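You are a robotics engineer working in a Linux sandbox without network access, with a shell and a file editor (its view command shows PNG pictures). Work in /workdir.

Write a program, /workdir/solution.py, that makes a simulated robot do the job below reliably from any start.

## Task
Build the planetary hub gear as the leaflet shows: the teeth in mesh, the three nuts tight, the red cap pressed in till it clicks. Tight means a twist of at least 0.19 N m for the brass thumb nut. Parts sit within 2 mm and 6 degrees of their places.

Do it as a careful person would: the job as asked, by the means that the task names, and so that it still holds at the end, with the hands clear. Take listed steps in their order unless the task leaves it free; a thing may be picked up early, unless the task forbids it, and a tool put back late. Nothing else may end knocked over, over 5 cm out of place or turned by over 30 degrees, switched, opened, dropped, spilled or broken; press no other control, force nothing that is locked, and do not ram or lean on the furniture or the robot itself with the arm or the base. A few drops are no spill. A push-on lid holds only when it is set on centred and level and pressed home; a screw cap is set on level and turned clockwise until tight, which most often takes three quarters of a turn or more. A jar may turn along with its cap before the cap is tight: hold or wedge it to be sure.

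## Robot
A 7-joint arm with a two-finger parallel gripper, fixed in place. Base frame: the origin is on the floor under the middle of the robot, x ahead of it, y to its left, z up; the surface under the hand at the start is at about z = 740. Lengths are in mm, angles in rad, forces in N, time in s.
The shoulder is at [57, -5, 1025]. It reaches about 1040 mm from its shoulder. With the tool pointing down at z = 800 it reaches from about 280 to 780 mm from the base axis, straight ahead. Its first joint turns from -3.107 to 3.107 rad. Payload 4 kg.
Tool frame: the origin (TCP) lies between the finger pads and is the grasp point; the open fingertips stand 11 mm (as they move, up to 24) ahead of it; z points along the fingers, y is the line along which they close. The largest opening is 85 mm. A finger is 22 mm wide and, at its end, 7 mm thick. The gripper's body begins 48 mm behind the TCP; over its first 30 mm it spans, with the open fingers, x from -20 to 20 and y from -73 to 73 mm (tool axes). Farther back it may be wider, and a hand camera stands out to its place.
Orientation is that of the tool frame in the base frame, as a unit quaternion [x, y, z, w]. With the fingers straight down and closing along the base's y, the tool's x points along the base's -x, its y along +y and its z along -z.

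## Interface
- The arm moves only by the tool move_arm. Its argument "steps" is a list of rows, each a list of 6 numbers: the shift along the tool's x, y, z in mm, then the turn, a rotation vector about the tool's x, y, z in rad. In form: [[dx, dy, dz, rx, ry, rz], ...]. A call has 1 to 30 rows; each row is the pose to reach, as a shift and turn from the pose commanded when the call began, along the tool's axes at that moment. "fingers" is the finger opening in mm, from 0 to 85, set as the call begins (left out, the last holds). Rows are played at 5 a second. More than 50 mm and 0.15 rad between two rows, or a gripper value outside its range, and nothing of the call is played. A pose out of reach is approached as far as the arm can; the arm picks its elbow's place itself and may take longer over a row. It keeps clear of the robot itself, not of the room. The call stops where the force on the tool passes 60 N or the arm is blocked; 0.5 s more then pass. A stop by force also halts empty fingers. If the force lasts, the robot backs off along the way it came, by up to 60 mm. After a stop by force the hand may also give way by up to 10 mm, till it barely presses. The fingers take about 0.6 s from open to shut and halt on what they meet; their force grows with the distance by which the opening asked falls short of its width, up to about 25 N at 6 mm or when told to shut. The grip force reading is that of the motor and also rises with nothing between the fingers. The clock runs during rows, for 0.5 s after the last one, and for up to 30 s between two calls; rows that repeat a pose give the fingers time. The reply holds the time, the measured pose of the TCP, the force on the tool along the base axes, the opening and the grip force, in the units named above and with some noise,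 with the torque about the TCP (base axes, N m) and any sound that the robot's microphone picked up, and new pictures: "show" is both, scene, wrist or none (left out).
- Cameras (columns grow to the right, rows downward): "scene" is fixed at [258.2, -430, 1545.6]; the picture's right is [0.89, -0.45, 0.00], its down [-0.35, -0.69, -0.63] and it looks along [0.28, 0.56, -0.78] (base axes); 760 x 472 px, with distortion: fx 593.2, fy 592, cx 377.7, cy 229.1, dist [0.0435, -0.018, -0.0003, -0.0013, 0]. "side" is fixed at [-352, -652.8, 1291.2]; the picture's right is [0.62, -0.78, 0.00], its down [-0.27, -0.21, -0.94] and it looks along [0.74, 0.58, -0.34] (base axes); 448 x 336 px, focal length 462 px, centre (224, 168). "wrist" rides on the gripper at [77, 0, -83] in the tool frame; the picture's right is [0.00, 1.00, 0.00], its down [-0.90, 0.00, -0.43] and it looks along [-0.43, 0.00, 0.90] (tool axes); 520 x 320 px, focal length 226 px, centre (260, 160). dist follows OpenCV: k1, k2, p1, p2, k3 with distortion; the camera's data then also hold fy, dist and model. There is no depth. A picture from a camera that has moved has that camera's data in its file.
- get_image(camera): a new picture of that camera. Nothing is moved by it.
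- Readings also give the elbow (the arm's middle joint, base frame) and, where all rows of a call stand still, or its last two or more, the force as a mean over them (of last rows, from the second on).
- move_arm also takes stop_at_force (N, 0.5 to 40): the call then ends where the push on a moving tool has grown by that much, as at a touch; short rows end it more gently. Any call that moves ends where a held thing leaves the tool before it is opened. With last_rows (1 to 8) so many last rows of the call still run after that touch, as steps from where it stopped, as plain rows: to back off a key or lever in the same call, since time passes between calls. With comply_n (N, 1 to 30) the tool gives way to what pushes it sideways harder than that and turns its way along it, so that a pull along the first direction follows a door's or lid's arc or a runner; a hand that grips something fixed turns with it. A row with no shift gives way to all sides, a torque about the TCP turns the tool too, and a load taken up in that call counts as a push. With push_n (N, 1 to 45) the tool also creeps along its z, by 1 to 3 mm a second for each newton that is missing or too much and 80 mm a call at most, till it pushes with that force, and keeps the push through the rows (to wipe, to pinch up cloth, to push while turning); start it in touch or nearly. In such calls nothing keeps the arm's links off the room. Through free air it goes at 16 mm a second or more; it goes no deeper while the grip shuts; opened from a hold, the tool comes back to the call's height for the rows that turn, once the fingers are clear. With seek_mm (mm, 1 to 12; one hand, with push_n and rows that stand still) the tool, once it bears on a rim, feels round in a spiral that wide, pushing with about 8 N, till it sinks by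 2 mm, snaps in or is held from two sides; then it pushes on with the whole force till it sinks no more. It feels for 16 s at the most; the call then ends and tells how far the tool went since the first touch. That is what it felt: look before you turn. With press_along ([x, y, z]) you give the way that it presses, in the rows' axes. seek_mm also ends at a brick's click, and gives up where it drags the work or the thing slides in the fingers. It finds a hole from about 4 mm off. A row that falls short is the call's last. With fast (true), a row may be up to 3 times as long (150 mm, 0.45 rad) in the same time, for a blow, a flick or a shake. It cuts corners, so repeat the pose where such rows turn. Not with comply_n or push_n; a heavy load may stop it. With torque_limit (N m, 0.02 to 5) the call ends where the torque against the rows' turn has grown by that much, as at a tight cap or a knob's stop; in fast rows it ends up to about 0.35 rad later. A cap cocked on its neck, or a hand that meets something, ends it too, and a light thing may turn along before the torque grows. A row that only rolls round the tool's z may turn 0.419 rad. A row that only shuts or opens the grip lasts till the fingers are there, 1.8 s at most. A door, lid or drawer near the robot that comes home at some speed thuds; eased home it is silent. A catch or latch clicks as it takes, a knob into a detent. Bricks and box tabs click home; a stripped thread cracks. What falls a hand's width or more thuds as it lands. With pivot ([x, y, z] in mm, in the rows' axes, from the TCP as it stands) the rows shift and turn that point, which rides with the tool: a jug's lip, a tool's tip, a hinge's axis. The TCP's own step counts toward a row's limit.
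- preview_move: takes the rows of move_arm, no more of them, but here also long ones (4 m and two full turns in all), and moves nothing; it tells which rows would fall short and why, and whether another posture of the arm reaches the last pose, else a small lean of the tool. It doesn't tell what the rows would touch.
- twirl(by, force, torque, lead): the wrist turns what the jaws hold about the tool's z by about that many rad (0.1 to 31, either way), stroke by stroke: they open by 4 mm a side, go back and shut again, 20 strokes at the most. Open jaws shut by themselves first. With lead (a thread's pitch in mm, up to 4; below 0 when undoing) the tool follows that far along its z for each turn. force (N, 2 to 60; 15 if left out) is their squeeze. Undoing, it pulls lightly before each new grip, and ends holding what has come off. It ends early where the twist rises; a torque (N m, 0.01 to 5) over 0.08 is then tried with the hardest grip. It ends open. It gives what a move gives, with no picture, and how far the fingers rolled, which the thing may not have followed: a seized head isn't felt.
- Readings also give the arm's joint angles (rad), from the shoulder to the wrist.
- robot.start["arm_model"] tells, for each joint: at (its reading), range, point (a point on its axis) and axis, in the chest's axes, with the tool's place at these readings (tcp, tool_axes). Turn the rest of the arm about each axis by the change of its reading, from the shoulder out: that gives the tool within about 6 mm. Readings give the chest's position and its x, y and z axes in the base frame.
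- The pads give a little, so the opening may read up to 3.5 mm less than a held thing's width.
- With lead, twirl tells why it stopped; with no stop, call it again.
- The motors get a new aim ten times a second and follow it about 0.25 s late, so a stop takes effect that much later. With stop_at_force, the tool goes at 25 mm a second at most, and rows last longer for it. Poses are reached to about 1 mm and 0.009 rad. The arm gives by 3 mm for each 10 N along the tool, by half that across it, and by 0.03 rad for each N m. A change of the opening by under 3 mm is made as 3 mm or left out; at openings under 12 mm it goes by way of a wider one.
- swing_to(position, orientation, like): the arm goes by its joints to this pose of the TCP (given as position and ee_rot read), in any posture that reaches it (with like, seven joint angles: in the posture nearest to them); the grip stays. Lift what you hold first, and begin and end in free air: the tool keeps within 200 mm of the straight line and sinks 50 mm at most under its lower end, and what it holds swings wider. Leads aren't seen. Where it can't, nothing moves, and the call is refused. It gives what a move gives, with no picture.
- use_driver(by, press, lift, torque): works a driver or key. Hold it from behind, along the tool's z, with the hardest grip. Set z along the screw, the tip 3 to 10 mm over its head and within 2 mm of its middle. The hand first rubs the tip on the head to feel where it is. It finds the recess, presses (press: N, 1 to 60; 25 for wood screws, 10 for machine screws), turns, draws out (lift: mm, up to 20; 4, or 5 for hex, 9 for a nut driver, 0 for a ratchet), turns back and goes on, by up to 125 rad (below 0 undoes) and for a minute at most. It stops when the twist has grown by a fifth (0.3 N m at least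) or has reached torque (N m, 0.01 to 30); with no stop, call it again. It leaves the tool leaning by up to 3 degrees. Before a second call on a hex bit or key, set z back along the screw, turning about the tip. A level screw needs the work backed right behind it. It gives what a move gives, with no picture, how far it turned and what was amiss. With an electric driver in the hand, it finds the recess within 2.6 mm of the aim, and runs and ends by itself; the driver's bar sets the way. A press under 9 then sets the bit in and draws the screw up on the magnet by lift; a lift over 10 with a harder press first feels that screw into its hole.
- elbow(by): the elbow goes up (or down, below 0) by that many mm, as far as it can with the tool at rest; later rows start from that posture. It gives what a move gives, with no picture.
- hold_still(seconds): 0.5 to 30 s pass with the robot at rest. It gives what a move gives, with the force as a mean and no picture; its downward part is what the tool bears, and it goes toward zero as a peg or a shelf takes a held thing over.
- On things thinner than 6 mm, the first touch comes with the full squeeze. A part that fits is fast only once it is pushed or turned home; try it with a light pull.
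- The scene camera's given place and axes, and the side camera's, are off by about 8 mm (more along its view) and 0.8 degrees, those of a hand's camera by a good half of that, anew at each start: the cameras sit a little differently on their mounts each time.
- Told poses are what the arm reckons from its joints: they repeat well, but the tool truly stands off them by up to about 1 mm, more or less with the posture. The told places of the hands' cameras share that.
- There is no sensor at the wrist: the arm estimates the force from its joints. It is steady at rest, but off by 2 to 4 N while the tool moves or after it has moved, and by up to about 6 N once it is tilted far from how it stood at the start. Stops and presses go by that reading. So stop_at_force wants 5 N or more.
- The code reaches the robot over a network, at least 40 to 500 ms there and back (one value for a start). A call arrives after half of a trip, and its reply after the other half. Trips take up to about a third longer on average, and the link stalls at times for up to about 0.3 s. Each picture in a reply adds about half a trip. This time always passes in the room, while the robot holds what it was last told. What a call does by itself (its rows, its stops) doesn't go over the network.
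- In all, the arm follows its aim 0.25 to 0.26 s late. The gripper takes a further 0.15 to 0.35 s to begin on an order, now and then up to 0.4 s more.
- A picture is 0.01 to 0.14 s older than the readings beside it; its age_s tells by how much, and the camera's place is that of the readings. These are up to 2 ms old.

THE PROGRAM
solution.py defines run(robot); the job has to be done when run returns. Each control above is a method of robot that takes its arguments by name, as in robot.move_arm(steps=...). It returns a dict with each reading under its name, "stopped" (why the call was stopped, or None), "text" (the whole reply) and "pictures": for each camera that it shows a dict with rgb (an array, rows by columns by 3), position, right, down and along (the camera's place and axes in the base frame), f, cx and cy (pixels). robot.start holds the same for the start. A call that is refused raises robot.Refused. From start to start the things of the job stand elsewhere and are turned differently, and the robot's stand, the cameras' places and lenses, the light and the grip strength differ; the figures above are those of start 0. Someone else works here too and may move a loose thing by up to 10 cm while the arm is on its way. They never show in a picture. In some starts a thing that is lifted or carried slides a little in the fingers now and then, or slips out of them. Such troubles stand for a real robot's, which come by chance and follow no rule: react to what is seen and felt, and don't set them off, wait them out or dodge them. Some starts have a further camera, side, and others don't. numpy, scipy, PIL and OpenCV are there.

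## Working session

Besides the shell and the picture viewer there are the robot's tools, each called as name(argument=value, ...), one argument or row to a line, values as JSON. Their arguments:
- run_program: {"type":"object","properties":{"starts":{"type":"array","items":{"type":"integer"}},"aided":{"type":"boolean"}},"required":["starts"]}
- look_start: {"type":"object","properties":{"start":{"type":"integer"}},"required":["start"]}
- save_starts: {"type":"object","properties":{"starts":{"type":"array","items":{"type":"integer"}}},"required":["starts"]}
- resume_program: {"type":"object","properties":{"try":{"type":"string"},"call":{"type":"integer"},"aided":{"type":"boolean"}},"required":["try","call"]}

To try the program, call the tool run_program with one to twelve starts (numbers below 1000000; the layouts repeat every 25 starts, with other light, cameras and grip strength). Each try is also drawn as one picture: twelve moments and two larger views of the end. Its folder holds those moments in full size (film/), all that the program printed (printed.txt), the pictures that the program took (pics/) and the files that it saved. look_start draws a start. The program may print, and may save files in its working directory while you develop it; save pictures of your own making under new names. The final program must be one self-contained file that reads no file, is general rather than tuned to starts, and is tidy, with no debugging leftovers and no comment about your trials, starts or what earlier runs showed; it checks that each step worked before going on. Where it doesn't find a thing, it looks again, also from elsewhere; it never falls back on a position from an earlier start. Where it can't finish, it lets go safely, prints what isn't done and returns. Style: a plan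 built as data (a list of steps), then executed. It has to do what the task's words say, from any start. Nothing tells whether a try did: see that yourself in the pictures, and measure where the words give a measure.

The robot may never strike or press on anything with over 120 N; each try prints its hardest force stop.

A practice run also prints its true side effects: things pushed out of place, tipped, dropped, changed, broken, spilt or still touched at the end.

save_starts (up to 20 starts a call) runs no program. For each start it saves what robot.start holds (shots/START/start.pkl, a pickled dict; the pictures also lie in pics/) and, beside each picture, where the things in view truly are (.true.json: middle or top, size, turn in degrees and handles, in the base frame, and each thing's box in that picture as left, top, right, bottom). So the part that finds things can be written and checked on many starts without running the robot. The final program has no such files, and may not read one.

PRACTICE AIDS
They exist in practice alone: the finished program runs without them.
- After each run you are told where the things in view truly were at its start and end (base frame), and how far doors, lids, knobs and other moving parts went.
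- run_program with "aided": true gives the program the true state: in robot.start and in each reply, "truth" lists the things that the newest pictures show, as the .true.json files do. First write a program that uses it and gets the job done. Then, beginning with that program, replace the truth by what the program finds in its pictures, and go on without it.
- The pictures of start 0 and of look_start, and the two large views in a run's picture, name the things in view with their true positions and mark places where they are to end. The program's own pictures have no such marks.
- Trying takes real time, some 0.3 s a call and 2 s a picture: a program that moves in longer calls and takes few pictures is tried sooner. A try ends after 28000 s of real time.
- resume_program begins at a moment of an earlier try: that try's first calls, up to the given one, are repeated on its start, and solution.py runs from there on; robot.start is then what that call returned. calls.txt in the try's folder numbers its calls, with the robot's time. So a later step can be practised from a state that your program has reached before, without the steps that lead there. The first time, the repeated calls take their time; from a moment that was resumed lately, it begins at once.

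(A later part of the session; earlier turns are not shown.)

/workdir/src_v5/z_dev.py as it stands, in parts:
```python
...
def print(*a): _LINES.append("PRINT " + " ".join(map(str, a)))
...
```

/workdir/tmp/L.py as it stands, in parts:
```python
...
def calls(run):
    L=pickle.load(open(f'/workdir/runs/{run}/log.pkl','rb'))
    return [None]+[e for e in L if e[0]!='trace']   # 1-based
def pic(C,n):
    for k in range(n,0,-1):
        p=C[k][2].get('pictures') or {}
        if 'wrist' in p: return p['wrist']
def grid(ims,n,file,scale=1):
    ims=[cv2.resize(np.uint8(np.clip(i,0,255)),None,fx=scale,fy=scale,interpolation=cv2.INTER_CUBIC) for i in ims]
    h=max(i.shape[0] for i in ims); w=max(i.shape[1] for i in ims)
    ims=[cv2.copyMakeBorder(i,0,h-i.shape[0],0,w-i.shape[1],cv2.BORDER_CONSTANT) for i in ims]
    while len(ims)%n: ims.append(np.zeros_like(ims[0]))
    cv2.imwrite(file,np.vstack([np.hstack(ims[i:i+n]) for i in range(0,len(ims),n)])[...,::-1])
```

```bash
cd /workdir && cat src/a_head.py src/c_arm.py src/d_parts.py
```

```text
"""Builds the planetary hub gear with the wrist camera as the only eye.

Lengths are in mm and angles in rad. Heights of parts are counted from the bench top.
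"""
from dataclasses import dataclass, field, replace
from itertools import product
from typing import Callable

import cv2
import numpy as np
from scipy.linalg import null_space
from scipy.ndimage import distance_transform_edt, gaussian_filter1d, map_coordinates
from scipy.optimize import least_squares
from scipy.spatial.transform import Rotation

THIRD = 2 * np.pi / 3
UP = np.array([0.0, 0.0, 1.0])

# The carrier.
DECK_Z, DECK_R = 12.2, 63.9
FLOOR_Z = 15.0
HOLE_CIRCLE, HOLE_R = 33.75, 5.05
STUD_CIRCLE, STUD_Z, STUD_R = 37.0, 56.0, 2.05
PILLAR_Z, PILLAR_R = 43.0, 6.5
POST_Z, POST_R = 39.0, 3.65

# The pin block and the washer rack.
BLOCK_LENGTH, BLOCK_WIDTH, BLOCK_HEIGHT, PIN_PITCH = 130.0, 40.0, 18.0, 44.0
RACK_WIDTH, RACK_HEIGHT, WASHER_PITCH = 56.0, 10.0, 46.0


class Trouble(Exception):
    """A step did not work."""


def wrap(angle, period=2 * np.pi):
    return (angle + period / 2) % period - period / 2


def polar(radius, angle):
    return radius * np.array([np.cos(angle), np.sin(angle)])


def norm(vector, axis=-1):
    return np.linalg.norm(vector, axis=axis)


def circle(centre, radius, z, count=48):
    angles = np.arange(count) * 2 * np.pi / count
    return np.c_[np.asarray(centre)[:2] + polar(radius, angles).T, np.full(count, z)]


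def spokes(axis, count):
    """Unit vectors round an axis."""
    return circle((0, 0), 1.0, 0.0, count)[:, :2] @ null_space([axis]).T


# ---------------------------------------------------------------- moving

SHOULDER = np.array([60.0, 0.0, 1025.0])
CAMERA = np.array([77.0, 0.0, -83.0])       # in the tool's axes
WRIST_BACK = 310.0
WRIST_REACH, LOADED_REACH = 722.0, 700.0    # from the shoulder; the second with a heavy part
FINGER_HALF_WIDTH = 11.0
GIVE = 0.3                                  # mm for each N along the tool


def attitude(yaw, lean=0.0):
    """The tool's axes with the camera towards `yaw` and the fingers leaning that way from straight down."""
    return Rotation.from_euler("ZY", [yaw, -lean]).as_matrix() @ np.diag([1.0, -1.0, -1.0])


def bearing(xy):
    return np.arctan2(xy[1] - SHOULDER[1], xy[0] - SHOULDER[0])


def tip_length(gap):
    return np.interp(gap, [20, 26, 40, 60, 85], [24.1, 23.8, 22.5, 18.8, 10.8])


@dataclass
class Pose:
    place: np.ndarray
    yaw: float
    lean: float = 0.0

    def axes(self):
        return attitude(self.yaw, self.lean)

    def shifted(self, shift):
        return Pose(self.place + shift, self.yaw, self.lean)

    def at_height(self, z):
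        return Pose(np.r_[self.place[:2], z], self.yaw, self.lean)

    def way_to(self, end, step=45.0, eased=False):
        """Poses on the straight way to `end`, a row apart."""
        rows = max(norm(end.place - self.place) / step, np.hypot(end.yaw - self.yaw, end.lean - self.lean) / 0.13)
        count = int(np.ceil(max(rows, 1)))
        shares = np.arange(1, count + 1) / count
        if eased and rows > 0.2:
            shares = np.r_[shares[:-1], 1 - 0.25 / count, 1]
        return [Pose(self.place + (end.place - self.place) * s, self.yaw + (end.yaw - self.yaw) * s,
                     self.lean + (end.lean - self.lean) * s) for s in shares]

    def stretch(self):
        return norm(self.place - WRIST_BACK * self.axes()[:, 2] - SHOULDER)

    def in_reach(self, reach=WRIST_REACH):
        heading = bearing(self.place)
        inward = -np.sin(self.lean) * np.cos(self.yaw - heading)
        return 300 < self.stretch() < reach and abs(self.yaw - heading) < 2.5 and inward < 0.4

    def drawn_back(self, radius=np.inf, reach=WRIST_REACH):
        """The pose moved towards the shoulder until it is in reach and no farther out than `radius`."""
        out = self.place[:2] - SHOULDER[:2]
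        pose = self.shifted(np.r_[out * (min(1.0, radius / norm(out)) - 1), 0])
        while pose.stretch() > reach:
            pose = pose.shifted(np.r_[-2 * out / norm(out), 0])
        return pose

    def tips(self, gap):
        """The height of the fingers' lowest corner."""
        return self.place[2] - tip_length(gap) * np.cos(self.lean) - FINGER_HALF_WIDTH * abs(np.sin(self.lean))

    def hand(self, gap):
        """Upright cylinders (x, y, radius, bottom) that cover the hand."""
        spheres = hand_spheres(gap)
        middles = spheres[:, :3] @ self.axes().T + self.place
        return np.c_[middles[:, :2], spheres[:, 3], middles[:, 2] - spheres[:, 3]]


def way_along(route, step, eased=False):
    return [pose for start, end in zip(route, route[1:]) for pose in start.way_to(end, step, eased)]


def hand_spheres(gap):
    """Spheres (x, y, z, radius) in the tool's axes that cover the hand."""
    tip, half = tip_length(gap), gap / 2
    spheres = [(83, 0, -96, 26), (-48, 0, -130, 25), (0, 0, -110, 45), (0, 0, -180, 47), (0, 0, -250, 47)]
    for side in (-1, 1):
        spheres += [(62, 28 * side, -150, 28), (0, 45 * side, -62, 28), (0, (half + 16) * side, tip - 50, 18)]
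        spheres += [(x, (half + thick) * side, tip - back, thick)
                    for x in (-7.5, 0, 7.5) for back, thick in ((3.5, 3.5), (14, 4.5), (28, 6))]
    return np.array(spheres)


def clearance(poses, gap, obstacles):
    """How far the hand stays from some upright cylinders (x, y, radius, top)."""
    hand = np.vstack([pose.hand(gap) for pose in poses])
    near = obstacles[norm(obstacles[:, None, :2] - [pose.place[:2] for pose in poses]).min(1) < 330]
    aside = norm(hand[:, None, :2] - near[:, :2]) - near[:, 2] - hand[:, 2:3]
    return np.maximum(aside, hand[:, 3:] - near[:, 3]).min(initial=200)


class Arm:
    """Moves the tool to poses in the base frame and keeps the latest readings.

    Rows count from the commanded pose, which no reading tells: the tool only stands near it.
    So it is reckoned from the rows that were sent and drawn slowly towards the readings.
    """

    def __init__(self, robot):
        self.robot = robot
        self.mount = np.zeros(6)
        self.sounds = []
        self.note(robot.start)

    def note(self, reply, aim=None):
        """Takes in a reply; `aim` is the pose that was commanded, if it is known."""
        self.reply, self.gap = reply, reply["finger_gap"]
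        self.place, self.axes = np.array(reply["position"], float), Rotation.from_quat(reply["ee_rot"]).as_matrix()
        if reply.get("heard"):
            self.sounds.append(str(reply["heard"]))
        if aim is None:
            yaw = np.arctan2(self.axes[0, 1], -self.axes[1, 1])
            near = bearing(self.place) + 1.3 * reply["joint angles"][6]
            self.pose = Pose(self.place, near + wrap(yaw - near), np.arcsin(self.axes[2, 0]))
            self.aim_place, self.aim_axes, self.readings = self.place, self.axes, 1
            return
        miss, twist = self.place - aim.place, Rotation.from_matrix(self.axes @ aim.axes().T).as_rotvec()
        self.readings += 1
        gain = max(1 / self.readings, 0.2) * (norm(miss) < 2.0 and norm(twist) < 0.02)
        self.pose, self.aim_place = aim, aim.place + gain * miss
        self.aim_axes = Rotation.from_rotvec(gain * twist).as_matrix() @ aim.axes()

    def send(self, poses, **options):
        """Plays poses as rows. Returns why the arm stopped early, or None."""
        for first in range(0, len(poses), 22):
            chunk = poses[first:first + 22]
            rows = [[*self.aim_axes.T @ (p.place - self.aim_place),
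                     *Rotation.from_matrix(self.aim_axes.T @ p.axes()).as_rotvec()] for p in chunk]
            reply = self.robot.move_arm(steps=np.round(rows, 4).tolist(), **options)
            self.note(reply, None if reply["stopped"] else chunk[-1])
            if reply["stopped"]:
                return reply["stopped"]
        return None

    def stay(self, **options):
        """A row that leaves the commanded pose as it is."""
        kept = self.aim_place, self.aim_axes, self.readings
        self.note(self.robot.move_arm(steps=[[0.0] * 6], **options), self.pose)
        self.aim_place, self.aim_axes, self.readings = kept

    def go(self, *route, step=45.0, eased=True, **options):
        """Straight moves through free air, from pose to pose."""
        way, end = way_along([self.pose, *route], step, eased), route[-1]
        for _ in range(3):
            stopped = self.send(way, **options)
            if stopped:
                raise Trouble(f"a move ended early ({stopped})")
            if norm(self.place - end.place) > 2.0:
                self.stay()
            if norm(self.place - end.place) <= 2.0 and norm(self.axes - end.axes(), None) < 0.04:
                return
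            if norm(self.reply["contact_force"]) > 18:
                raise Trouble("something is in the hand's way")
            trace("reaim", (self.place - end.place).round(1), round(norm(self.axes - end.axes(), None), 3), self.reply["contact_force"])
            self.note(self.reply)
            way = self.pose.way_to(end, 10.0)
        raise Trouble("the hand does not get to its place")

    def feel(self, z, force=6.0, step=1.5):
        """Goes straight down or up to a height, unless something bears first. Returns whether it did."""
        start = self.pose
        stopped = self.send(start.way_to(start.at_height(z), step), stop_at_force=force)
        if stopped:
            self.note(self.reply, start.at_height(self.place[2]))
        return "force" in (stopped or "")

    def roll(self, by, step=0.41, wait=0, **options):
        """Turns the upright tool about its axis, anticlockwise from above. Returns whether it was stopped."""
        count = int(np.clip(np.ceil(abs(by) / step), 1, 30 - wait))
        rows = [[0.0] * 6] * wait + [[0, 0, 0, 0, 0, -by * (k + 1) / count] for k in range(count)]
        start = self.pose
        reply = self.robot.move_arm(steps=rows, **options)
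        self.note(reply, None if reply["stopped"] or "push_n" in options else Pose(start.place, start.yaw + by))
        return bool(reply["stopped"])

    def seek(self, force, width):
        """Feels round for an opening under the held part, then takes the push off again."""
        down = np.round(-self.axes[2], 3).tolist()
        self.note(self.robot.move_arm(steps=[[0.0] * 6], push_n=force, seek_mm=width, press_along=down))
        trace("seek", self.place, self.reply["contact_force"], self.reply["text"].split("chest axes")[-1][60:])
        self.ease_off(force)

    def ease_off(self, force):
        """Draws the commanded pose back by as much as the arm gives under a push."""
        self.note(self.robot.move_arm(steps=[[*GIVE * force * self.axes[2], 0, 0, 0]]))

    def look(self, **options):
        self.stay(show="wrist", **options)
        view = View(self.reply["pictures"]["wrist"], self.mount)
        tip, half = tip_length(self.gap), self.gap / 2
        for side in (-1, 1):
            for xs, ys, zs in (((-12, 12), (half - 1, half + 11), (tip + 1.5, tip - 40)),
                               ((-19, 19), (12, half + 35), (tip - 36, -60))):
                view.hide(np.array([(x, side * y, z) for x in xs for y in ys for z in zs]) @ self.axes.T + self.place)
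        return view

    def wrist_flipped(self):
        """Whether the wrist is bent backwards, which leaves an upright tool too little roll one way."""
        return self.reply["joint angles"][5] < 0

    def unfold(self, end):
        """Swings to a pose with the elbow up and the last joint in the middle of its range."""
        heading = bearing(end.place)
        like = [heading, 0.15, 0.0, 1.9, 0.0, 0.9, end.yaw - heading]
        orientation = Rotation.from_matrix(end.axes()).as_quat().tolist()
        self.note(self.robot.swing_to(position=end.place.tolist(), orientation=orientation, like=like))


# ---------------------------------------------------------------- the parts

@dataclass
class Kind:
    """A kind of part. Heights count from its underside; `rest` and `seat` from the bench to its underside."""
    profile: list       # cylinders (radius, from, to) along its axis
    bore: float
    colour: str
    width: float        # between the jaws
    grip_z: float       # of the fingertips
    seat: float         # in the build
    rims: list
    rest: float = 0.0   # where it is laid out
    teeth: int = 0
    tooth_radii: tuple = ()
    tooth_z: float = 0.0

    def __post_init__(self):
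        self.radius, self.height = max(self.profile)[0], self.profile[-1][2]
        self.flat, self.heavy = self.radius > self.height, self.radius > 40
        self.reach = LOADED_REACH if self.heavy else WRIST_REACH
        self.least_upright = 0.8 if self.heavy else -0.01 if len(self.profile) == 1 else -1.0

    def depth(self, upright):
        """How far it reaches below its middle; `upright` is the upward part of its axis."""
        aslant = np.sqrt(max(0.0, 1 - upright ** 2))
        return max(radius * aslant - (z - self.height / 2) * upright for radius, *ends in self.profile for z in ends)

    def solids(self, xy, base):
        return [(*xy, radius, base + top) for radius, _, top in self.profile]

    def fit(self, view, xy, base, reach):
        """Its pose near a place, and the share of its rims that agrees. A washer may glare white."""
        glaring = [[replace(rim, layer="grey") for rim in self.rims]] if self is WASHER else []
        return max((fit_rims(view, rims, xy, base, reach) for rims in [self.rims, *glaring]), key=lambda fit: fit[1])

    def phase(self, view, xy, base):
        """The turn of its teeth and how clearly they show."""
        return tooth_phase(view, xy, base + self.tooth_z, self.tooth_radii, self.teeth) if self.teeth else (0.0, 1.0)


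def thrice(rim, distance, angle):
    return [replace(rim, offset=(distance, angle + k * THIRD)) for k in range(3)]


def raised(rim, by):
    return replace(rim, z=rim.z + by)


DECK = Rim(DECK_R, DECK_Z, "grey", 1)
POST = Rim(POST_R, POST_Z, "grey", 1)
HOLES = thrice(Rim(HOLE_R, FLOOR_Z, "grey", -1), HOLE_CIRCLE, 0.0)
STUDS = thrice(Rim(STUD_R, STUD_Z, "grey", 1), STUD_CIRCLE, THIRD / 2)
COVER_HOLES = (thrice(Rim(5.5, 5, "blue", -1), HOLE_CIRCLE, 0.0)
               + thrice(Rim(3.6, 5, "blue", -1), STUD_CIRCLE, THIRD / 2))

CARRIER = Kind([(70, 0, DECK_Z), (49.5, DECK_Z, FLOOR_Z), (5, FLOOR_Z, POST_Z)], 0, "steel", 10, 20, 0, [DECK])
RING = Kind([(62, 0, 19)], 52, "black", 12, 1.2, DECK_Z,
            [Rim(62, 19, "grey", -1, facing=-1), Rim(62, 0, "grey", -1, facing=1)],
            teeth=42, tooth_radii=(52.5, 55), tooth_z=19)
PIN = Kind([(5, 0, 44)], 0, "gleam", 10, 31, 3.3, [Rim(3.5, 44, "grey", 1)], rest=4)
WASHER = Kind([(13, 0, 2)], 5.6, "yellow", 25.5, -2.5, FLOOR_Z, [Rim(12.8, 2, "warm", 1), Rim(5.6, 2, "warm", -1)], rest=15)
PLANET = Kind([(20.3, 0, 14), (10, 14, 24)], 5.3, "gleam", 20, 16, 17, [Rim(5.35, 24, "grey", -1)],
              teeth=15, tooth_radii=(16.5, 18.5), tooth_z=14)
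SUN = Kind([(16.5, 0, 14), (9.3, 14, 24)], 5.3, "yellow", 18.5, 16, 17, [Rim(5.35, 24, "grey", -1)],
           teeth=12, tooth_radii=(13, 15), tooth_z=14)
COVER = Kind([(47, 0, 5), (17.5, 5, 18)], 10, "blue", 35, 7, 42.5, [Rim(47.2, 5, "blue", 1)])
NUT = Kind([(7, 0, 12), (12.3, 12, 22)], 2.8, "yellow", 24.3, 14, 48.0, [Rim(3.1, 22, "grey", -1), Rim(12, 22, "warm", 1)])
CAP = Kind([(10.5, 0, 6), (15, 6, 14.5), (12.5, 14.5, 18)], 0, "red", 29.7, 9, 54.5, [Rim(14.3, 14, "red", 1)])
KINDS = {"carrier": CARRIER, "ring": RING, "pin": PIN, "washer": WASHER, "planet": PLANET, "sun": SUN,
         "cover": COVER, "nut": NUT, "cap": CAP}

RING_WALL_R = 55.6          # the middle of the ring's wall
NUT_LEAD = 1.0              # of its thread
NUT_TIPS = 63.5             # fingertips that turn a nut pass over the cover's boss
NUT_TWIST = 0.4             # N m at the wrist that end a stroke: well over the 0.19 asked and the reading's noise
CERTAIN = 9.0               # the score of a part that has been in the fingers


@dataclass(eq=False)
class Thing:
    """A loose part; `xy` is under its middle and `base` is the height of its lowest point."""
    name: str
    xy: np.ndarray
    base: float
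    score: float = CERTAIN
    laid_out: bool = False      # seen standing where it was laid out
    axis: np.ndarray = field(default_factory=UP.copy)       # None while it is not known how it lies
    turn: float = 0.0
    measured: bool = False

    @property
    def kind(self):
        return KINDS[self.name]

    def stands(self):
        return self.axis is not None and self.axis[2] == 1

    def needs_pinch(self):
        """A washer off its rack leaves only the corners of leaning fingers a weak hold."""
        return self.kind is WASHER and not self.laid_out

    def middle(self, floor):
        return np.r_[self.xy, floor + self.base + self.kind.depth(self.axis[2])]

    def solids(self):
        kind = self.kind
        if self.stands():
            return kind.solids(self.xy, self.base)
        return [(*self.xy, np.hypot(kind.radius, kind.height / 2), self.base + max(kind.height, min(2 * kind.radius, 40)))]

    def surface(self, floor):
        """Points all over its mantle."""
        kind = self.kind
        return self.middle(floor) + np.vstack([(z - kind.height / 2) * self.axis + radius * spokes(self.axis, 48)
                                               for radius, low, high in kind.profile for z in np.linspace(low, high, 15)])

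    def settle(self, middle, axis, floor):
        """Takes on a fitted pose, rounded to standing or lying where it is close to that."""
        self.xy, self.axis, self.base = middle[:2], axis, middle[2] - floor - self.kind.depth(axis[2])
        if self.base < 3.5:
            self.base = 0.0
            if abs(axis[2]) < 0.26:
                self.axis = np.r_[axis[:2] / norm(axis[:2]), 0.0]
        if abs(axis[2]) > (0.95 if self.base == 0 and not self.kind.flat else 0.99):
            self.axis = UP * np.sign(axis[2])
```

```bash
cd /workdir && cat src/b_outline.py src/e_scene.py; cat tmp/L.py; cat tmp/kv.py
```

```text
def slope_of(image):
    down, across = np.gradient(cv2.GaussianBlur(image, (0, 0), 1.0))
    return down + 1j * across


def plan_spectra(view, colour, z, xs, ys):
    """On a level plane: where a colour shows, and edges with their doubled direction; as Fourier spectra."""
    red, green, blue = np.moveaxis(np.log(view.rgb + 8), 2, 0)
    layers = [cv2.erode(view.open, np.ones((5, 5)), borderValue=0), colour, green, 3 * (red - green), 3 * (blue - green)]
    usable, colour, *channels = view.from_above(layers, z, xs, ys)
    edges = sum(slope_of(channel) ** 2 for channel in channels)
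    edges *= usable / (abs(edges) + 0.06 * np.sqrt(abs(edges)) + 1e-9)
    return np.fft.rfft2([colour * usable, edges.real, edges.imag])


def outline_spectra(view, kind, middle, axis, pitch, size):
    """The filters that answer to a part's body and edges, seen on the level plane through its middle."""
    rim = spokes(axis, 24)

    def drawn(radius, *heights):
        rays = np.vstack([middle + (z - kind.height / 2) * axis + radius * rim for z in heights]) - view.place
        flat = view.place[:2] - middle[:2] + rays[:, :2] * (middle[2] - view.place[2]) / rays[:, 2:]
        corners = cv2.convexHull(np.int32((flat[:, ::-1] / pitch + size // 2) * 48 + 16))
        return cv2.fillConvexPoly(np.zeros((3 * size, 3 * size), np.uint8), corners, 1, shift=4) > 0

    order = 1 if (view.place - middle) @ axis > 0 else -1
    faces = np.zeros((3 * size, 3 * size), np.uint8)
    for k, (radius, *ends) in enumerate(kind.profile[::order]):
        faces[drawn(radius, *ends)] = 2 * k + 1
        faces[drawn(radius, ends[::order][1])] = 2 * k + 2
    if kind.bore:
        far, near = (drawn(kind.bore, z) for z in (0, kind.height)[::order])
        faces[near] = faces.max() + 1
        faces[near & far] = 0
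    areas = [cv2.resize(np.float32(faces == k), (size, size), interpolation=cv2.INTER_AREA) for k in range(faces.max() + 1)]
    body, slopes = 1 - areas[0], np.array([slope_of(area) for area in areas + areas[:1]])
    halo = cv2.GaussianBlur(body, (0, 0), max(2.5 / pitch, 1.5)) * (1 - body)
    edges = (slopes ** 2 / (abs(slopes) + 1e-9)).sum(0) / abs(slopes).sum()
    filters = [body / body.sum() - 0.6 * halo / halo.sum(), 1.5 * edges.real, 1.5 * edges.imag]
    return np.fft.rfft2(np.fft.ifftshift(filters, (1, 2))).conj()


def match_outline(views, colours, kind, middle, axes, reach, heights, floor, solids, size=96):
    """Tries a part at every place near `middle`, with each of the axes, clear of the bench and of solids.

    Returns the best score, with its middle and axis.
    """
    pitch = 2 * (reach + 1.25 * np.hypot(kind.radius, kind.height / 2) + 4) / size
    offsets = (np.arange(size) - size // 2) * pitch
    xs, ys = middle[0] + offsets, middle[1] + offsets
    places = np.stack(np.meshgrid(xs, ys, indexing="ij"), -1)
    inside = norm(places[:, :, None] - solids[:, :2]) < solids[:, 2] - kind.bore
    headroom = heights[:, None, None] - np.where(inside, solids[:, 3], floor).max(2, initial=floor)
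    allowed = (norm(places - middle[:2]) <= reach) & (headroom > min(kind.radius, kind.height / 2) - 4)
    plans = np.array([[plan_spectra(v, c, z, xs, ys) for v, c in zip(views, colours)] for z in heights], np.complex64)
    best = (-9.0, middle, axes[0])
    for axis in axes:
        filters = np.array([outline_spectra(view, kind, middle, axis, pitch, size) for view in views], np.complex64)
        scores = np.fft.irfft2((plans * filters).sum((1, 2))) / len(views) + 0.06 * (abs(headroom - kind.depth(axis[2])) < 3)
        scores[~allowed | (heights - kind.depth(axis[2]) < floor - 3)[:, None, None]] = -9
        level, *cell = np.unravel_index(scores.argmax(), scores.shape)
        if scores.max() > best[0]:
            best = (float(scores.max()), np.r_[places[tuple(cell)], heights[level]], axis)
    return best


def directions(spacing):
    """Unit vectors in all directions, about so far apart."""
    return np.array([[*polar(np.sin(tilt), turn), np.cos(tilt)]
                     for tilt in np.linspace(0, np.pi, 2 * round(np.pi / 2 / spacing) + 1)
                     for turn in np.linspace(0, 2 * np.pi, max(1, round(2 * np.pi * np.sin(tilt) / spacing)), False)])


def fit_outline(views, colours, kind, near, floor, solids):
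    """The score, middle and axis of a part that lies anyhow near a place."""
    coarse, fine = directions(0.39), directions(0.085)
    coarse = coarse[coarse[:, 2] >= kind.least_upright]

    def match(middle, axes, reach, heights):
        return match_outline(views, colours, kind, middle, axes, reach, heights, floor, solids)

    _, middle, _ = match(np.r_[near, floor + 15], coarse, 65, floor + np.arange(1.0, 85, 4))
    score, middle, axis = match(middle, coarse, 12, middle[2] + np.arange(-15, 15.1, 2.5))
    for _ in range(3):
        before, (score, middle, axis) = score, match(middle, fine[fine @ axis > 0.96], 5, middle[2] + np.arange(-4, 4.1))
        if score < before + 0.02:
            break
    return score, middle, axis


# ---------------------------------------------------------------- the bench

CELL = 5.0
XS, YS = np.arange(150.0, 1100, CELL), np.arange(-450.0, 900, CELL)
CELLS = np.stack(np.meshgrid(XS, YS, indexing="ij"), -1)


def read_cells(layer, xy):
    return map_coordinates(np.float32(layer), np.moveaxis((xy - CELLS[0, 0]) / CELL, -1, 0), order=1)


class Scene:
    """What is known of the bench and of the things on it."""

    def __init__(self):
        self.floor, self.hue = 740.0, np.zeros(2)
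        self.bare, self.usable = np.zeros((2, *CELLS.shape[:2]), bool)
        self.leaflet = np.zeros((0, 4))
        self.things, self.stands, self.rack_angle = [], [], np.pi / 2
        self.carrier, self.built = None, []

    def seat(self, name, index=0):
        """Where the axis of a part belongs."""
        if name in ("pin", "washer", "planet") and index < 3:
            return HOLES[index].centre(self.carrier)
        return STUDS[index].centre(self.carrier) if name == "nut" else self.carrier[:2].copy()

    def build_solids(self):
        if self.carrier is None:
            return []
        solids = CARRIER.solids(self.carrier[:2], 0)
        solids += [(*stud.centre(self.carrier), *size) for stud in STUDS for size in ((PILLAR_R, PILLAR_Z), (3, STUD_Z))]
        for name, index in self.built:
            if name == "ring":
                solids += [(x, y, 6, top) for x, y, top in circle(self.carrier, RING_WALL_R, RING.seat + RING.height, 40)]
            else:
                solids += KINDS[name].solids(self.seat(name, index), KINDS[name].seat)
        return solids

    def build_top(self):
        return max(top for *_, top in self.build_solids())

    def solids(self, without=None):
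        """Upright cylinders (x, y, radius, top) for the build, the stands and the loose parts."""
        loose = [solid for thing in self.things if thing is not without for solid in thing.solids()]
        return np.reshape(self.build_solids() + self.stands + loose, (-1, 4)) + self.floor * np.array([0, 0, 0, 1])

    def obstacles(self, without=None, over=0.0):
        """The leaflet, and the solids that stand out over a height."""
        solids = self.solids(without)
        return np.vstack([self.leaflet, solids[solids[:, 3] > self.floor + over + 3]])

    def room(self, xy):
        """How far it is from some points to anything but bare bench."""
        return read_cells(CELL * distance_transform_edt(self.bare), xy)

    def bench_top(self):
        """The cells that lie well inside the outline of the bare bench."""
        outlines = cv2.findContours(np.uint8(self.bare), cv2.RETR_EXTERNAL, cv2.CHAIN_APPROX_SIMPLE)[0]
        inside = cv2.fillConvexPoly(np.zeros(self.bare.shape, np.uint8), cv2.convexHull(max(outlines, key=cv2.contourArea)), 1)
        return cv2.erode(inside, np.ones((9, 9)), borderValue=0) > 0

    def mark(self, xy, radius, bare):
        self.bare[norm(CELLS - xy) < radius] = bare

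    def easy_spots(self):
        spots = CELLS[::4, ::4].reshape(-1, 2)
        return spots[abs(norm(spots - SHOULDER[:2]) - 510) < 125]

    def detour(self, start, end, radius):
        """The point by way of which a part is carried over the most bare bench."""
        vias = np.vstack([(start + end) / 2, self.easy_spots()])
        shares, costs = np.linspace(0, 1, 30)[:, None, None], 0
        for point in (start, end):
            crowded = np.clip(1 - (self.room(point + shares * (vias - point)) - radius) / 30, 0, 1).mean(0)
            costs = costs + norm(vias - point) * (1 + 3 * crowded)
        return vias[costs.argmin()]

    def map_bench(self, views):
        """Notes where the bench is bare, where the leaflet stands, and where the hand can get at things."""
        self.hue = bench_colour(views)
        bare, leaflet = np.zeros((2, *CELLS.shape[:2]), bool)
        for view in views:
            layers = colour_layers(view, self.hue)
            paper = leaflet_mask(view, layers, self.floor)
            plain = cv2.erode(layers["bench"] * view.open * (1 - paper), np.ones((3, 3)))
            plain, paper = view.from_above([plain, paper], self.floor, XS, YS)
            bare |= plain > 0.5
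            leaflet |= paper > 0.5
        leaflet &= ~bare
        hidden = np.maximum.accumulate(leaflet, 0)
        behind = np.cumsum(hidden, 0) * CELL
        columns = np.dstack([CELLS, np.full_like(behind, 15), self.floor + np.minimum(3 * behind + 45, 300)])
        self.bare, self.leaflet = bare, columns[::4, ::4][(leaflet & (behind < 140))[::4, ::4]]
        self.usable = (CELL * distance_transform_edt(~hidden) > 15) & (norm(CELLS - SHOULDER[:2]) < 1000)

    def take_stock(self, views, names, sought=None):
        """Notes the upright loose parts that the views show, and their stands. In doubt a part is the one sought or the sun."""
        earlier = [t for t in self.things if t.laid_out]
        self.things = [t for t in self.things if t.score == CERTAIN]
        for view in views:
            for score, name, xy in spot_parts(view, self.hue, self.floor, names):
                if not read_cells(self.usable, xy[None]):
                    continue
                score += 0.7 * (name in (sought, "sun") and score > 1.5)
                laid_out = KINDS[name].rest > 0 or not sought or any(t.name == name and norm(t.xy - xy) < 12 for t in earlier)
                rivals = [t for t in self.things if norm(t.xy - xy) < max(20, KINDS[name].radius / 2)]
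                if not rivals or score > max(t.score for t in rivals):
                    self.things = [t for t in self.things if t not in rivals]
                    self.things.append(Thing(name, xy, KINDS[name].rest, score, laid_out))
        washers, pins = ([t.xy for t in self.things if t.name == name and t.laid_out] for name in ("washer", "pin"))
        pairs = [complex(*(a - b)) ** 2 for a in washers for b in washers if abs(norm(a - b) - WASHER_PITCH) < 5]
        if pairs:
            self.rack_angle = np.angle(sum(pairs)) / 2
        self.stands += [(*xy, RACK_WIDTH / 2, RACK_HEIGHT) for xy in washers]
        self.stands += [(*xy, PIN_PITCH / 2, BLOCK_HEIGHT) for xy in pins]
        self.things = [t for t in self.things
                       if t.kind.rest or t.score == CERTAIN or all(norm(t.xy - stand[:2]) > stand[2] + 6 for stand in self.stands)]
        trace("stock", *[f"{t.name}{t.score:.1f}@{t.xy[0]:.0f},{t.xy[1]:.0f}" for t in self.things])

    def hide_build(self, views):
        for view in views if self.carrier is not None else []:
            view.hide_cylinder(self.carrier, CARRIER.radius - 4, self.floor, self.floor + RING.seat + RING.height)
            view.hide_cylinder(self.carrier, COVER.radius + 4, self.floor, self.build_top() + self.floor)

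    def hide_look_alikes(self, views, name):
        """Takes the parts that are accounted for and could pass for the one sought out of some views."""
        known = [(t.kind, t.xy, t.base) for t in self.things if t.laid_out and t.kind.colour == KINDS[name].colour]
        known += [(KINDS[name], self.seat(name, index), KINDS[name].seat) for built, index in self.built if built == name]
        for view, (kind, xy, base) in product(views, known):
            for radius, low, high in kind.profile:
                view.hide_cylinder(xy, radius + 2.5, self.floor + base + low, self.floor + base + high)

    def strays(self, views, name):
        """Places where a part may have fallen: where its colour shows unexplained, and on the build and the stands."""
        colours = [colour_layers(view, self.hue)[KINDS[name].colour] for view in views]
        self.hide_look_alikes(views, name)
        shown, coloured = np.sum([view.from_above([view.open, view.open * colour], self.floor + 5, XS, YS)
                                  for view, colour in zip(views, colours)], 0)
        share = coloured / (shown + 0.5)
        for x, y, radius, _ in self.stands + [solid for t in self.things if t.laid_out for solid in t.solids()]:
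            share[norm(CELLS - (x, y)) < radius + 5] = 0
        share = cv2.GaussianBlur(share * self.bench_top() * self.usable, (0, 0), 1.2)
        peaks = (share == cv2.dilate(share, np.ones((13, 13)))) & (share > 0.08)
        trace("strays", *[f"{s:.2f}@{x:.0f},{y:.0f}" for (x, y), s in zip(CELLS[peaks], share[peaks])])
        places = sorted(zip(share[peaks], CELLS[peaks]), key=lambda place: -place[0])[:4] + [(0.05, self.carrier[:2])]
        for stand in self.stands:
            if all(norm(xy - stand[:2]) > 60 for _, xy in places):
                places.append((0.0, np.array(stand[:2])))
        return [Thing(name, xy, 0.0, score, axis=None) for score, xy in places]


import pickle, numpy as np, cv2, sys
sys.path.insert(0,'/workdir')
np.set_printoptions(suppress=True, linewidth=200, precision=3)
def calls(run):
    L=pickle.load(open(f'/workdir/runs/{run}/log.pkl','rb'))
    return [None]+[e for e in L if e[0]!='trace']   # 1-based
def pic(C,n):
    for k in range(n,0,-1):
        p=C[k][2].get('pictures') or {}
        if 'wrist' in p: return p['wrist']
def grid(ims,n,file,scale=1):
    ims=[cv2.resize(np.uint8(np.clip(i,0,255)),None,fx=scale,fy=scale,interpolation=cv2.INTER_CUBIC) for i in ims]
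    h=max(i.shape[0] for i in ims); w=max(i.shape[1] for i in ims)
    ims=[cv2.copyMakeBorder(i,0,h-i.shape[0],0,w-i.shape[1],cv2.BORDER_CONSTANT) for i in ims]
    while len(ims)%n: ims.append(np.zeros_like(ims[0]))
    cv2.imwrite(file,np.vstack([np.hstack(ims[i:i+n]) for i in range(0,len(ims),n)])[...,::-1])
from L import *
ims=[]
for a in sys.argv[1:]:
    run,call=a.split(':'); K=pickle.load(open(f'runs/{run}/kept.pkl','rb'))
    k=[k for k in K if k['call']==int(call)][0]
    ims+=[v['rgb'] for v in k['views']]
grid(ims,3,'tmp/a.png')
```

```bash
cd /workdir && ls runs | tail -14; grep -n "cap" runs/023*81*/trace.txt | cut -c1-220 | head -30
```

```text
022_start50
022_start52
023_start76
023_start77
023_start78
023_start79
023_start81
023_start82
023_start86
023_start87
023_start88
023_start90
023_start91
023_start93
5:[38] stock pin1.8@452,237 pin1.8@469,278 pin1.8@487,318 cap2.0@398,-63 washer1.8@490,-88 washer1.7@486,-42 washer1.7@481,4 planet2.1@582,-187 planet2.0@386,165 washer1.9@477,50 nut2.2@664,36 planet2.0@746,12 ring2.1@67
159:[425] STEP press the cap in t 704.2 cpu 16.2
160:[427] measure cap [396.75 -64.47   0.  ] [-0.8 -1.1] 1.0 1.0
161:[430] grip cap [-0.42  0.2  23.3 ] 30.0 38.5 [-0.1, 0.9, 3.2] 0.0 0.0 0.0
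163:[436] lowered cap 6.7 [0.1  0.28] [-0.9, 0.1, 2.8]
166:[439] lowered cap 4.6 [-1.4   1.18] [0.5, 0.0, 1.4]
168:[442] lowered cap 4.41 [-2.2   2.38] [-0.5, -1.4, 1.6]
170:[445] lowered cap 4.13 [-7.6   1.18] [0.2, -0.5, 0.7]
173:[448] lowered cap 4.0 [-9.1   0.18] [0.2, 0.7, 2.6]
174:[448] TROUBLE the cap does not go home
175:PRINT While trying to press the cap in: the cap does not go home
176:[453] INJECTED cap False [523.5, 161.2, 833.2] 0.0
178:PRINT While trying to press the cap in: a move ended early (stopped in row 1: the held thing left the tool)
179:[455] STEP press the cap in t 800.4 cpu 16.6
180:[461] LOCATE cap 1.22 [514. 144.] [450.3  98.6   7. ] [0. 0. 1.] None
181:[467] LOCATE cap 2.08 [450.  99.] [449.5  97.8   6.5] [0. 0. 1.] None
182:[469] measure cap [450.25  98.28   0.  ] [0.8 0.5] 1.0 1.0
183:[472] grip cap [ 0.27 -0.05 23.5 ] 29.6 38.9 [0.7, -0.8, 3.2] -1.04 0.0 0.0
186:[478] lowered cap 6.49 [-0.33 -0.29] [-0.7, 0.3, 2.0]
188:[481] lowered cap 5.42 [-4.83 -2.09] [-0.1, 1.1, 0.2]
190:[484] lowered cap 5.07 [-5.03  4.61] [-1.1, 0.4, 0.3]
192:[487] lowered cap 5.16 [-9.83  6.81] [0.3, -0.7, 1.9]
194:[490] lowered cap 5.16 [-7.53 17.01] [-0.1, -0.6, 1.8]
195:[490] TROUBLE the cap does not go home
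196:PRINT While trying to press the cap in: the cap does not go home
197:[495] put down cap [590. 330.] -0.0 0.0 0.0 True
198:[497] STEP press the cap in t 926.9 cpu 21.2
199:[499] measure cap [590.57 330.63   0.  ] [0.6 0.6] 0.97 1.0
200:[502] grip cap [ 0.22  0.29 23.4 ] 29.6 38.9 [-0.6, -0.1, 1.6] 0.0 0.0 0.0
202:[508] lowered cap 6.67 [0.14 0.39] [-0.9, -0.1, 2.3]
```

```bash
cd /workdir && sed -n 110,168p runs/023_start81/trace.txt | cut -c1-230; ls runs/023_start81 runs/023_start81/film
```

```text
[296] sunphase 9.0 [ 0.1  0.2 -0.3] [0.86 0.93 0.94]
[299] lowered sun -0.13 [-0.03 -0.26] [-0.5, -0.6, 3.5]
[303] carrier [-0.142 -0.092 -0.001] 0.96
[303] seat sun 0 [0.34 0.23] 1.0 0.81
[303] STEP put the cover on t 505.0 cpu 13.0
[306] measure cover [571.38 649.86  -0.81] [-0.2 -0.6] 0.9 1.0
[310] grip cover [-4.92  0.39 22.94] 35.5 38.5 [-0.3, 2.0, 3.3] 0.0 0.45 0.45
[314] INJECTED cover False [497.4, 575.0, 803.0] 0.0
[314] TROUBLE a move ended early (stopped in row 1: the held thing left the tool)
PRINT While trying to put the cover on: a move ended early (stopped in row 1: the held thing left the tool)
[316] STEP put the cover on t 524.4 cpu 13.2
[322] LOCATE cover 1.79 [515. 593.] [514.8 597.3  10.5] [0. 0. 1.] ([514.0, 597.0, 9.0], 0, 102.0)
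[324] measure cover [514.57 597.32  -0.83] [-0.3  0. ] 0.94 1.0
[327] grip cover [-3.4   0.11 22.7 ] 35.1 38.5 [-0.4, 1.5, 1.7] 0.0 0.3 0.3
[331] put down cover [430. 510.] -0.2 0.0 0.3 True
[335] measure cover [430.12 510.33  -0.81] [0.1 0.3] 0.89 1.0
[338] grip cover [-0.05 -0.05 21.3 ] 35.1 38.5 [0.5, 0.3, 1.0] 0.0 0.0 0.0
[342] INJECTED cover False [557.9, 382.7, 802.0] 0.0
[342] TROUBLE a move ended early (stopped in row 1: the held thing left the tool)
PRINT While trying to put the cover on: a move ended early (stopped in row 1: the held thing left the tool)
[344] STEP put the cover on t 566.7 cpu 14.2
[350] LOCATE cover 1.81 [544. 397.] [535.7 404.9  10.5] [0. 0. 1.] ([535.0, 405.0, 9.0], 0, 74.0)
[352] measure cover [535.54 404.76   0.77] [-0.2 -0.1] 0.97 1.0
[355] grip cover [-0.14 -0.29 21.1 ] 35.9 39.1 [0.4, 0.1, 1.4] 0.0 0.0 0.0
[359] carrier [0.158 0.345 0.001] 1.0
[361] lowered cover -0.81 [ 0.03 -0.35] [0.9, 0.7, 1.4]
[365] carrier [-0.269 -0.227  0.001] 1.0
[365] seat cover 0 [-0.45  0.31] 0.64 1.0
[365] STEP start nut 1 on its stud t 599.5 cpu 15.2
[367] measure nut [719.82 239.72   0.  ] [-1.3 -0.1] 0.86 1.0
[370] grip nut [ 0.8   0.15 26.3 ] 24.6 39.0 [0.6, -0.4, 1.2] 0.52 0.0 0.0
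[374] carrier [ 0.234  0.024 -0.   ] 1.0
[376] lowered nut 0.68 [ 0.12 -0.19] [-1.5, -0.8, 4.9]
[379] pull True -0.3 [2.7, 1.2, 2.4]
[381] STEP start nut 2 on its stud t 625.7 cpu 15.4
[383] measure nut [663.07  35.71   0.  ] [-0.7 -0.4] 1.0 1.0
[386] grip nut [ 0.11  0.25 27.1 ] 24.6 38.8 [-0.2, -0.4, 2.8] 0.0 0.0 0.0
[390] carrier [ 0.051 -0.183  0.001] 1.0
[392] lowered nut 0.59 [-0.07  0.02] [0.8, 0.4, 2.0]
[395] pull True 0.0 [-1.3, -0.5, 0.2]
[397] STEP start nut 3 on its stud t 655.0 cpu 15.7
[400] measure nut [ 826.76 -108.04    0.  ] [-0.9 -0.1] 1.0 1.0
[403] grip nut [-7.49  0.37 28.35] 25.0 38.6 [1.6, 1.7, 0.5] 0.52 0.45 0.45
[407] put down nut [690. -70.] -0.5 0.0 0.45 True
[411] measure nut [690.77 -69.82   0.  ] [0.8 0.2] 0.99 1.0
[414] grip nut [-0.49  0.32 26.9 ] 25.0 39.0 [0.0, 0.1, 2.1] 0.0 0.0 0.0
[418] carrier [-0.405  0.526  0.007] 0.57
[420] lowered nut 0.47 [-0.29 -0.54] [-0.7, -2.0, 2.4]
[423] pull True 0.0 [-2.3, -1.3, 2.4]
[425] STEP press the cap in t 704.2 cpu 16.2
[427] measure cap [396.75 -64.47   0.  ] [-0.8 -1.1] 1.0 1.0
[430] grip cap [-0.42  0.2  23.3 ] 30.0 38.5 [-0.1, 0.9, 3.2] 0.0 0.0 0.0
[434] carrier [ 0.401 -0.405 -0.005] 0.61
[436] lowered cap 6.7 [0.1  0.28] [-0.9, 0.1, 2.8]
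[437] STOPPED stopped in row 1: it sank and bears again, or is held from two sides; the commanded pose is now the measured one [611.1, 190.3, 831.3]
[437] seek [611.1 190.3 831.3] [-2.4, 0.3, 2.7]  | stopped in row 1: it sank and bears again, or is held from two sides; the commanded pose is now the measured one
[439] lowered cap 4.6 [-1.4   1.18] [0.5, 0.0, 1.4]
[440] seek [610.5 191.4 831.1] [-6.4, 5.8, 10.1] , 1.0]]
[442] lowered cap 4.41 [-2.2   2.38] [-0.5, -1.4, 1.6]
runs/023_start81:
calls.txt
film
film.png
kept.pkl
log.pkl
pics
printed.txt
solution.py
states.pkl
trace.txt

runs/023_start81/film:
00_0s.png
01_57s.png
02_111s.png
03_175s.png
04_274s.png
05_429s.png
06_654s.png
07_820s.png
08_1037s.png
09_1288s.png
10_1616s.png
11_1920s.png
```

```bash
cd /workdir && PYTHONPATH=$PYTHONPATH:tmp python3 -c "
from L import *
C=calls('023_start81')
ims=[]
for n in range(425,515):
    p=C[n][2].get('pictures') or {}
    if 'wrist' in p and p['wrist'].get('rgb') is not None: print(n); 
grid([pic(C,434)['rgb'],pic(C,476)['rgb']],2,'tmp/a.png',1.8)
"; grep -h "lowered cap" runs/0[12]*/trace.txt | awk '{printf "%s ", $4}'
```

```text
427
434
457
459
461
463
465
467
469
476
499
506
5.0 2.3 0.3 6.3 4.1 2.7 1.66 0.6 0.48 0.69 0.5 1.06 2.07 1.34 0.88 0.9 0.84 0.38 0.49 0.5 0.6 0.59 5.76 1.36 6.4 4.09 4.04 4.43 2.17 6.18 4.0 1.21 5.78 2.08 6.68 3.03 2.07 5.48 3.71 4.67 2.86 4.16 1.94 6.08 2.1 6.7 4.6 4.41 4.13 4.0 6.49 5.42 5.07 5.16 5.16 6.67 5.39 5.44 5.35 5.4 6.07 5.33 5.26 5.23 5.28 6.49 5.55 5.79 5.62 5.39 7.08 5.71 5.59 5.75 5.5 6.99 5.41 5.35 5.46 5.52 5.89 5.34 5.3 5.48 5.7 6.7 5.47 5.32 5.45 5.43 6.7 5.53 5.44 5.63 5.55 6.75 5.22 5.34 5.3 5.4 3.76 1.49 5.99 4.16 1.89 5.46 3.84 1.93 6.18 4.65 4.23 4.0 4.13 6.49 3.46 4.03 3.75 3.46 6.2 3.72 3.64 2.28 6.08 3.8 3.53 1.33 
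```

View /workdir/tmp/a.png

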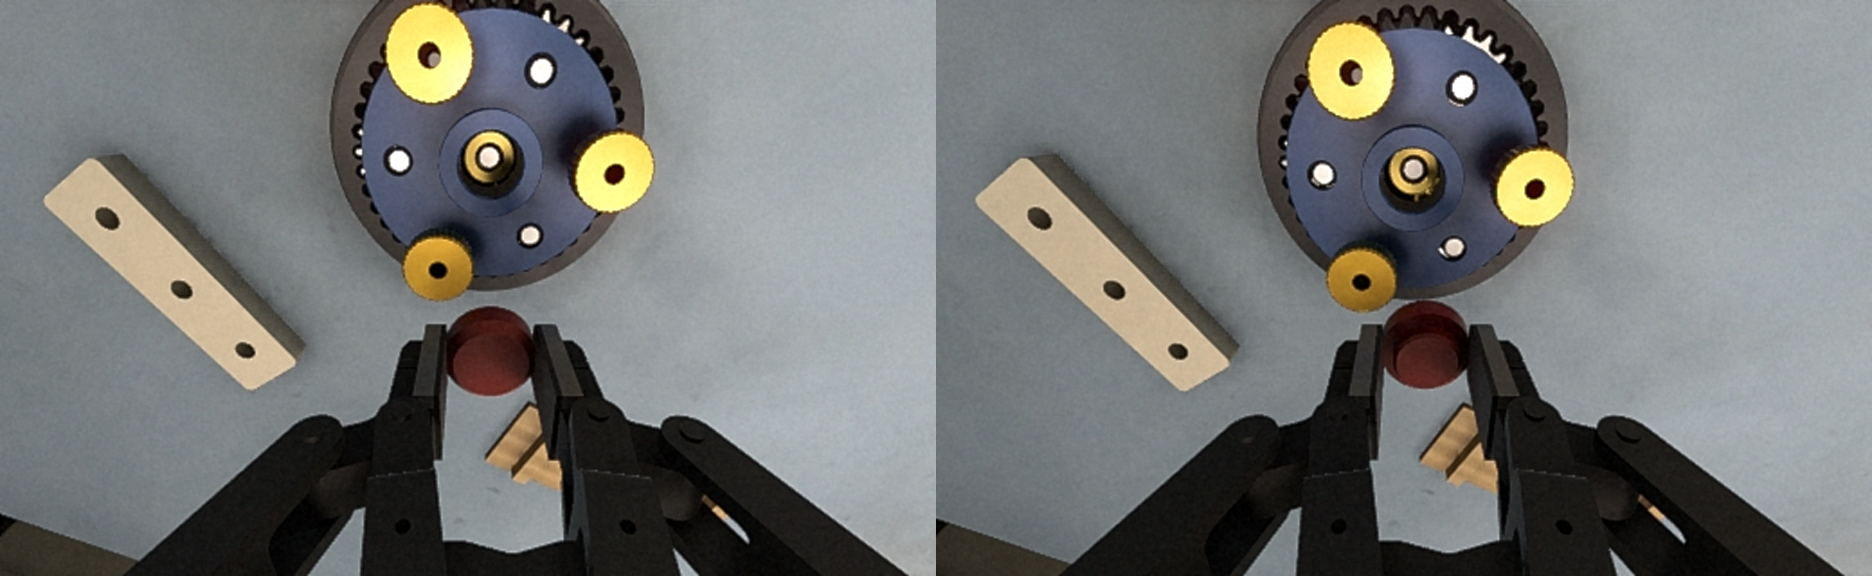

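```bash
cd /workdir && for f in runs/01[5-9]*/trace.txt runs/02*/trace.txt; do if grep -q "lowered cap" $f; then echo "$f: $(grep 'lowered cap' $f | head -8| awk '{printf "%s ", $4}') | $(grep -c nutslack $f) | $(grep -E 'captop|press [0-9]' $f | head -3 | cut -c1-60| tr '\n' ' ')"; fi; done | cut -c1-230
```

```text
runs/015_start10/trace.txt: 1.66  | 6 | [590] captop 73.2 [] [591] press 16 71.8 ['snap'] 
runs/015_start11/trace.txt: 0.6  | 6 | [499] captop 73.2 ['snap', 'snap'] [500] press 16 73.2 ['snap', 'snap'] 
runs/015_start13/trace.txt: 0.48  | 6 | [519] captop 73.2 [] [520] press 16 71.9 ['snap'] 
runs/015_start16/trace.txt: 0.69  | 6 | [508] captop 73.4 [] [509] press 16 72.1 ['snap', 'snap'] 
runs/015_start18/trace.txt: 0.5  | 6 | [573] captop 73.4 [] [574] press 16 71.8 ['snap'] 
runs/015_start2/trace.txt: 1.06  | 6 | [508] captop 73.3 [] [509] press 16 72.2 ['snap', 'snap'] 
runs/015_start3/trace.txt: 2.07  | 28 | [926] captop 73.6 [] [927] press 16 72.4 ['snap'] 
runs/015_start6/trace.txt: 1.34  | 6 | [503] captop 73.3 [] [504] press 16 72.3 ['snap'] 
runs/015_start7/trace.txt: 0.88  | 6 | [546] captop 73.1 [] [547] press 16 72.1 ['snap'] 
runs/017_start1/trace.txt: 0.9  | 0 | [370] captop 73.3 ['snap'] [371] press 16 73.3 ['snap'] 
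runs/017_start4/trace.txt: 0.84  | 0 | [378] captop 73.1 ['snap'] [379] press 16 73.1 ['snap'] 
runs/020_start27/trace.txt: 0.38  | 0 | [326] captop 73.3 [] [327] press 16 72.0 ['snap', 'snap'] 
runs/020_start37/trace.txt: 0.49  | 0 | [568] captop 73.3 ['snap'] [569] press 16 73.3 ['snap'] 
runs/020_start39/trace.txt: 0.5  | 0 | [368] captop 73.3 ['snap'] [369] press 16 73.3 ['snap'] 
runs/020_start40/trace.txt: 0.6  | 0 | [311] captop 73.3 [] [312] press 16 72.1 ['snap', 'snap'] 
runs/020_start43/trace.txt: 0.59  | 0 | [455] captop 73.3 [] [456] press 16 71.9 ['snap'] 
runs/021_start51/trace.txt: 5.76 1.36  | 0 | [636] captop 73.2 [] [637] press 16 71.8 ['snap'] 
runs/021_start54/trace.txt: 6.4 4.09 4.04 4.43 2.17  | 0 | [483] captop 73.6 [] [484] press 16 72.1 ['snap'] 
runs/021_start58/trace.txt: 6.18 4.0 1.21  | 0 | [634] captop 73.1 [] [635] press 16 71.7 ['snap'] 
runs/021_start60/trace.txt: 5.78 2.08  | 0 | [703] captop 73.4 [] [704] press 16 72.2 ['snap', 'snap'] 
runs/023_start76/trace.txt: 6.68 3.03 2.07  | 0 | [511] captop 73.2 [] [512] press 16 72.1 ['snap'] 
runs/023_start77/trace.txt: 5.48 3.71 4.67 2.86  | 0 | [660] captop 73.3 [] [661] press 16 72.0 ['snap', 'snap'] 
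runs/023_start78/trace.txt: 4.16 1.94  | 0 | [578] captop 73.1 [] [579] press 16 72.0 ['snap'] 
runs/023_start79/trace.txt: 6.08 2.1  | 0 | [492] captop 72.0 ['snap'] [493] press 16 71.8 ['snap'] 
runs/023_start81/trace.txt: 6.7 4.6 4.41 4.13 4.0 6.49 5.42 5.07  | 0 | 
runs/023_start82/trace.txt: 5.4 3.76 1.49  | 0 | [524] captop 73.2 [] [525] press 16 72.0 ['snap'] 
runs/023_start87/trace.txt: 5.99 4.16 1.89  | 0 | [489] captop 73.3 [] [490] press 16 72.1 ['snap', 'snap'] 
runs/023_start88/trace.txt: 5.46 3.84 1.93  | 0 | [685] captop 73.2 [] [686] press 16 71.8 ['snap'] 
runs/023_start90/trace.txt: 6.18 4.65 4.23 4.0 4.13 6.49 3.46 4.03  | 0 | [644] captop 72.1 ['snap'] [645] press 16 72.1 ['snap'] 
runs/023_start91/trace.txt: 6.08 3.8 3.53 1.33  | 0 | [596] captop 73.2 [] [597] press 16 72.0 ['snap', 'snap'] 
```

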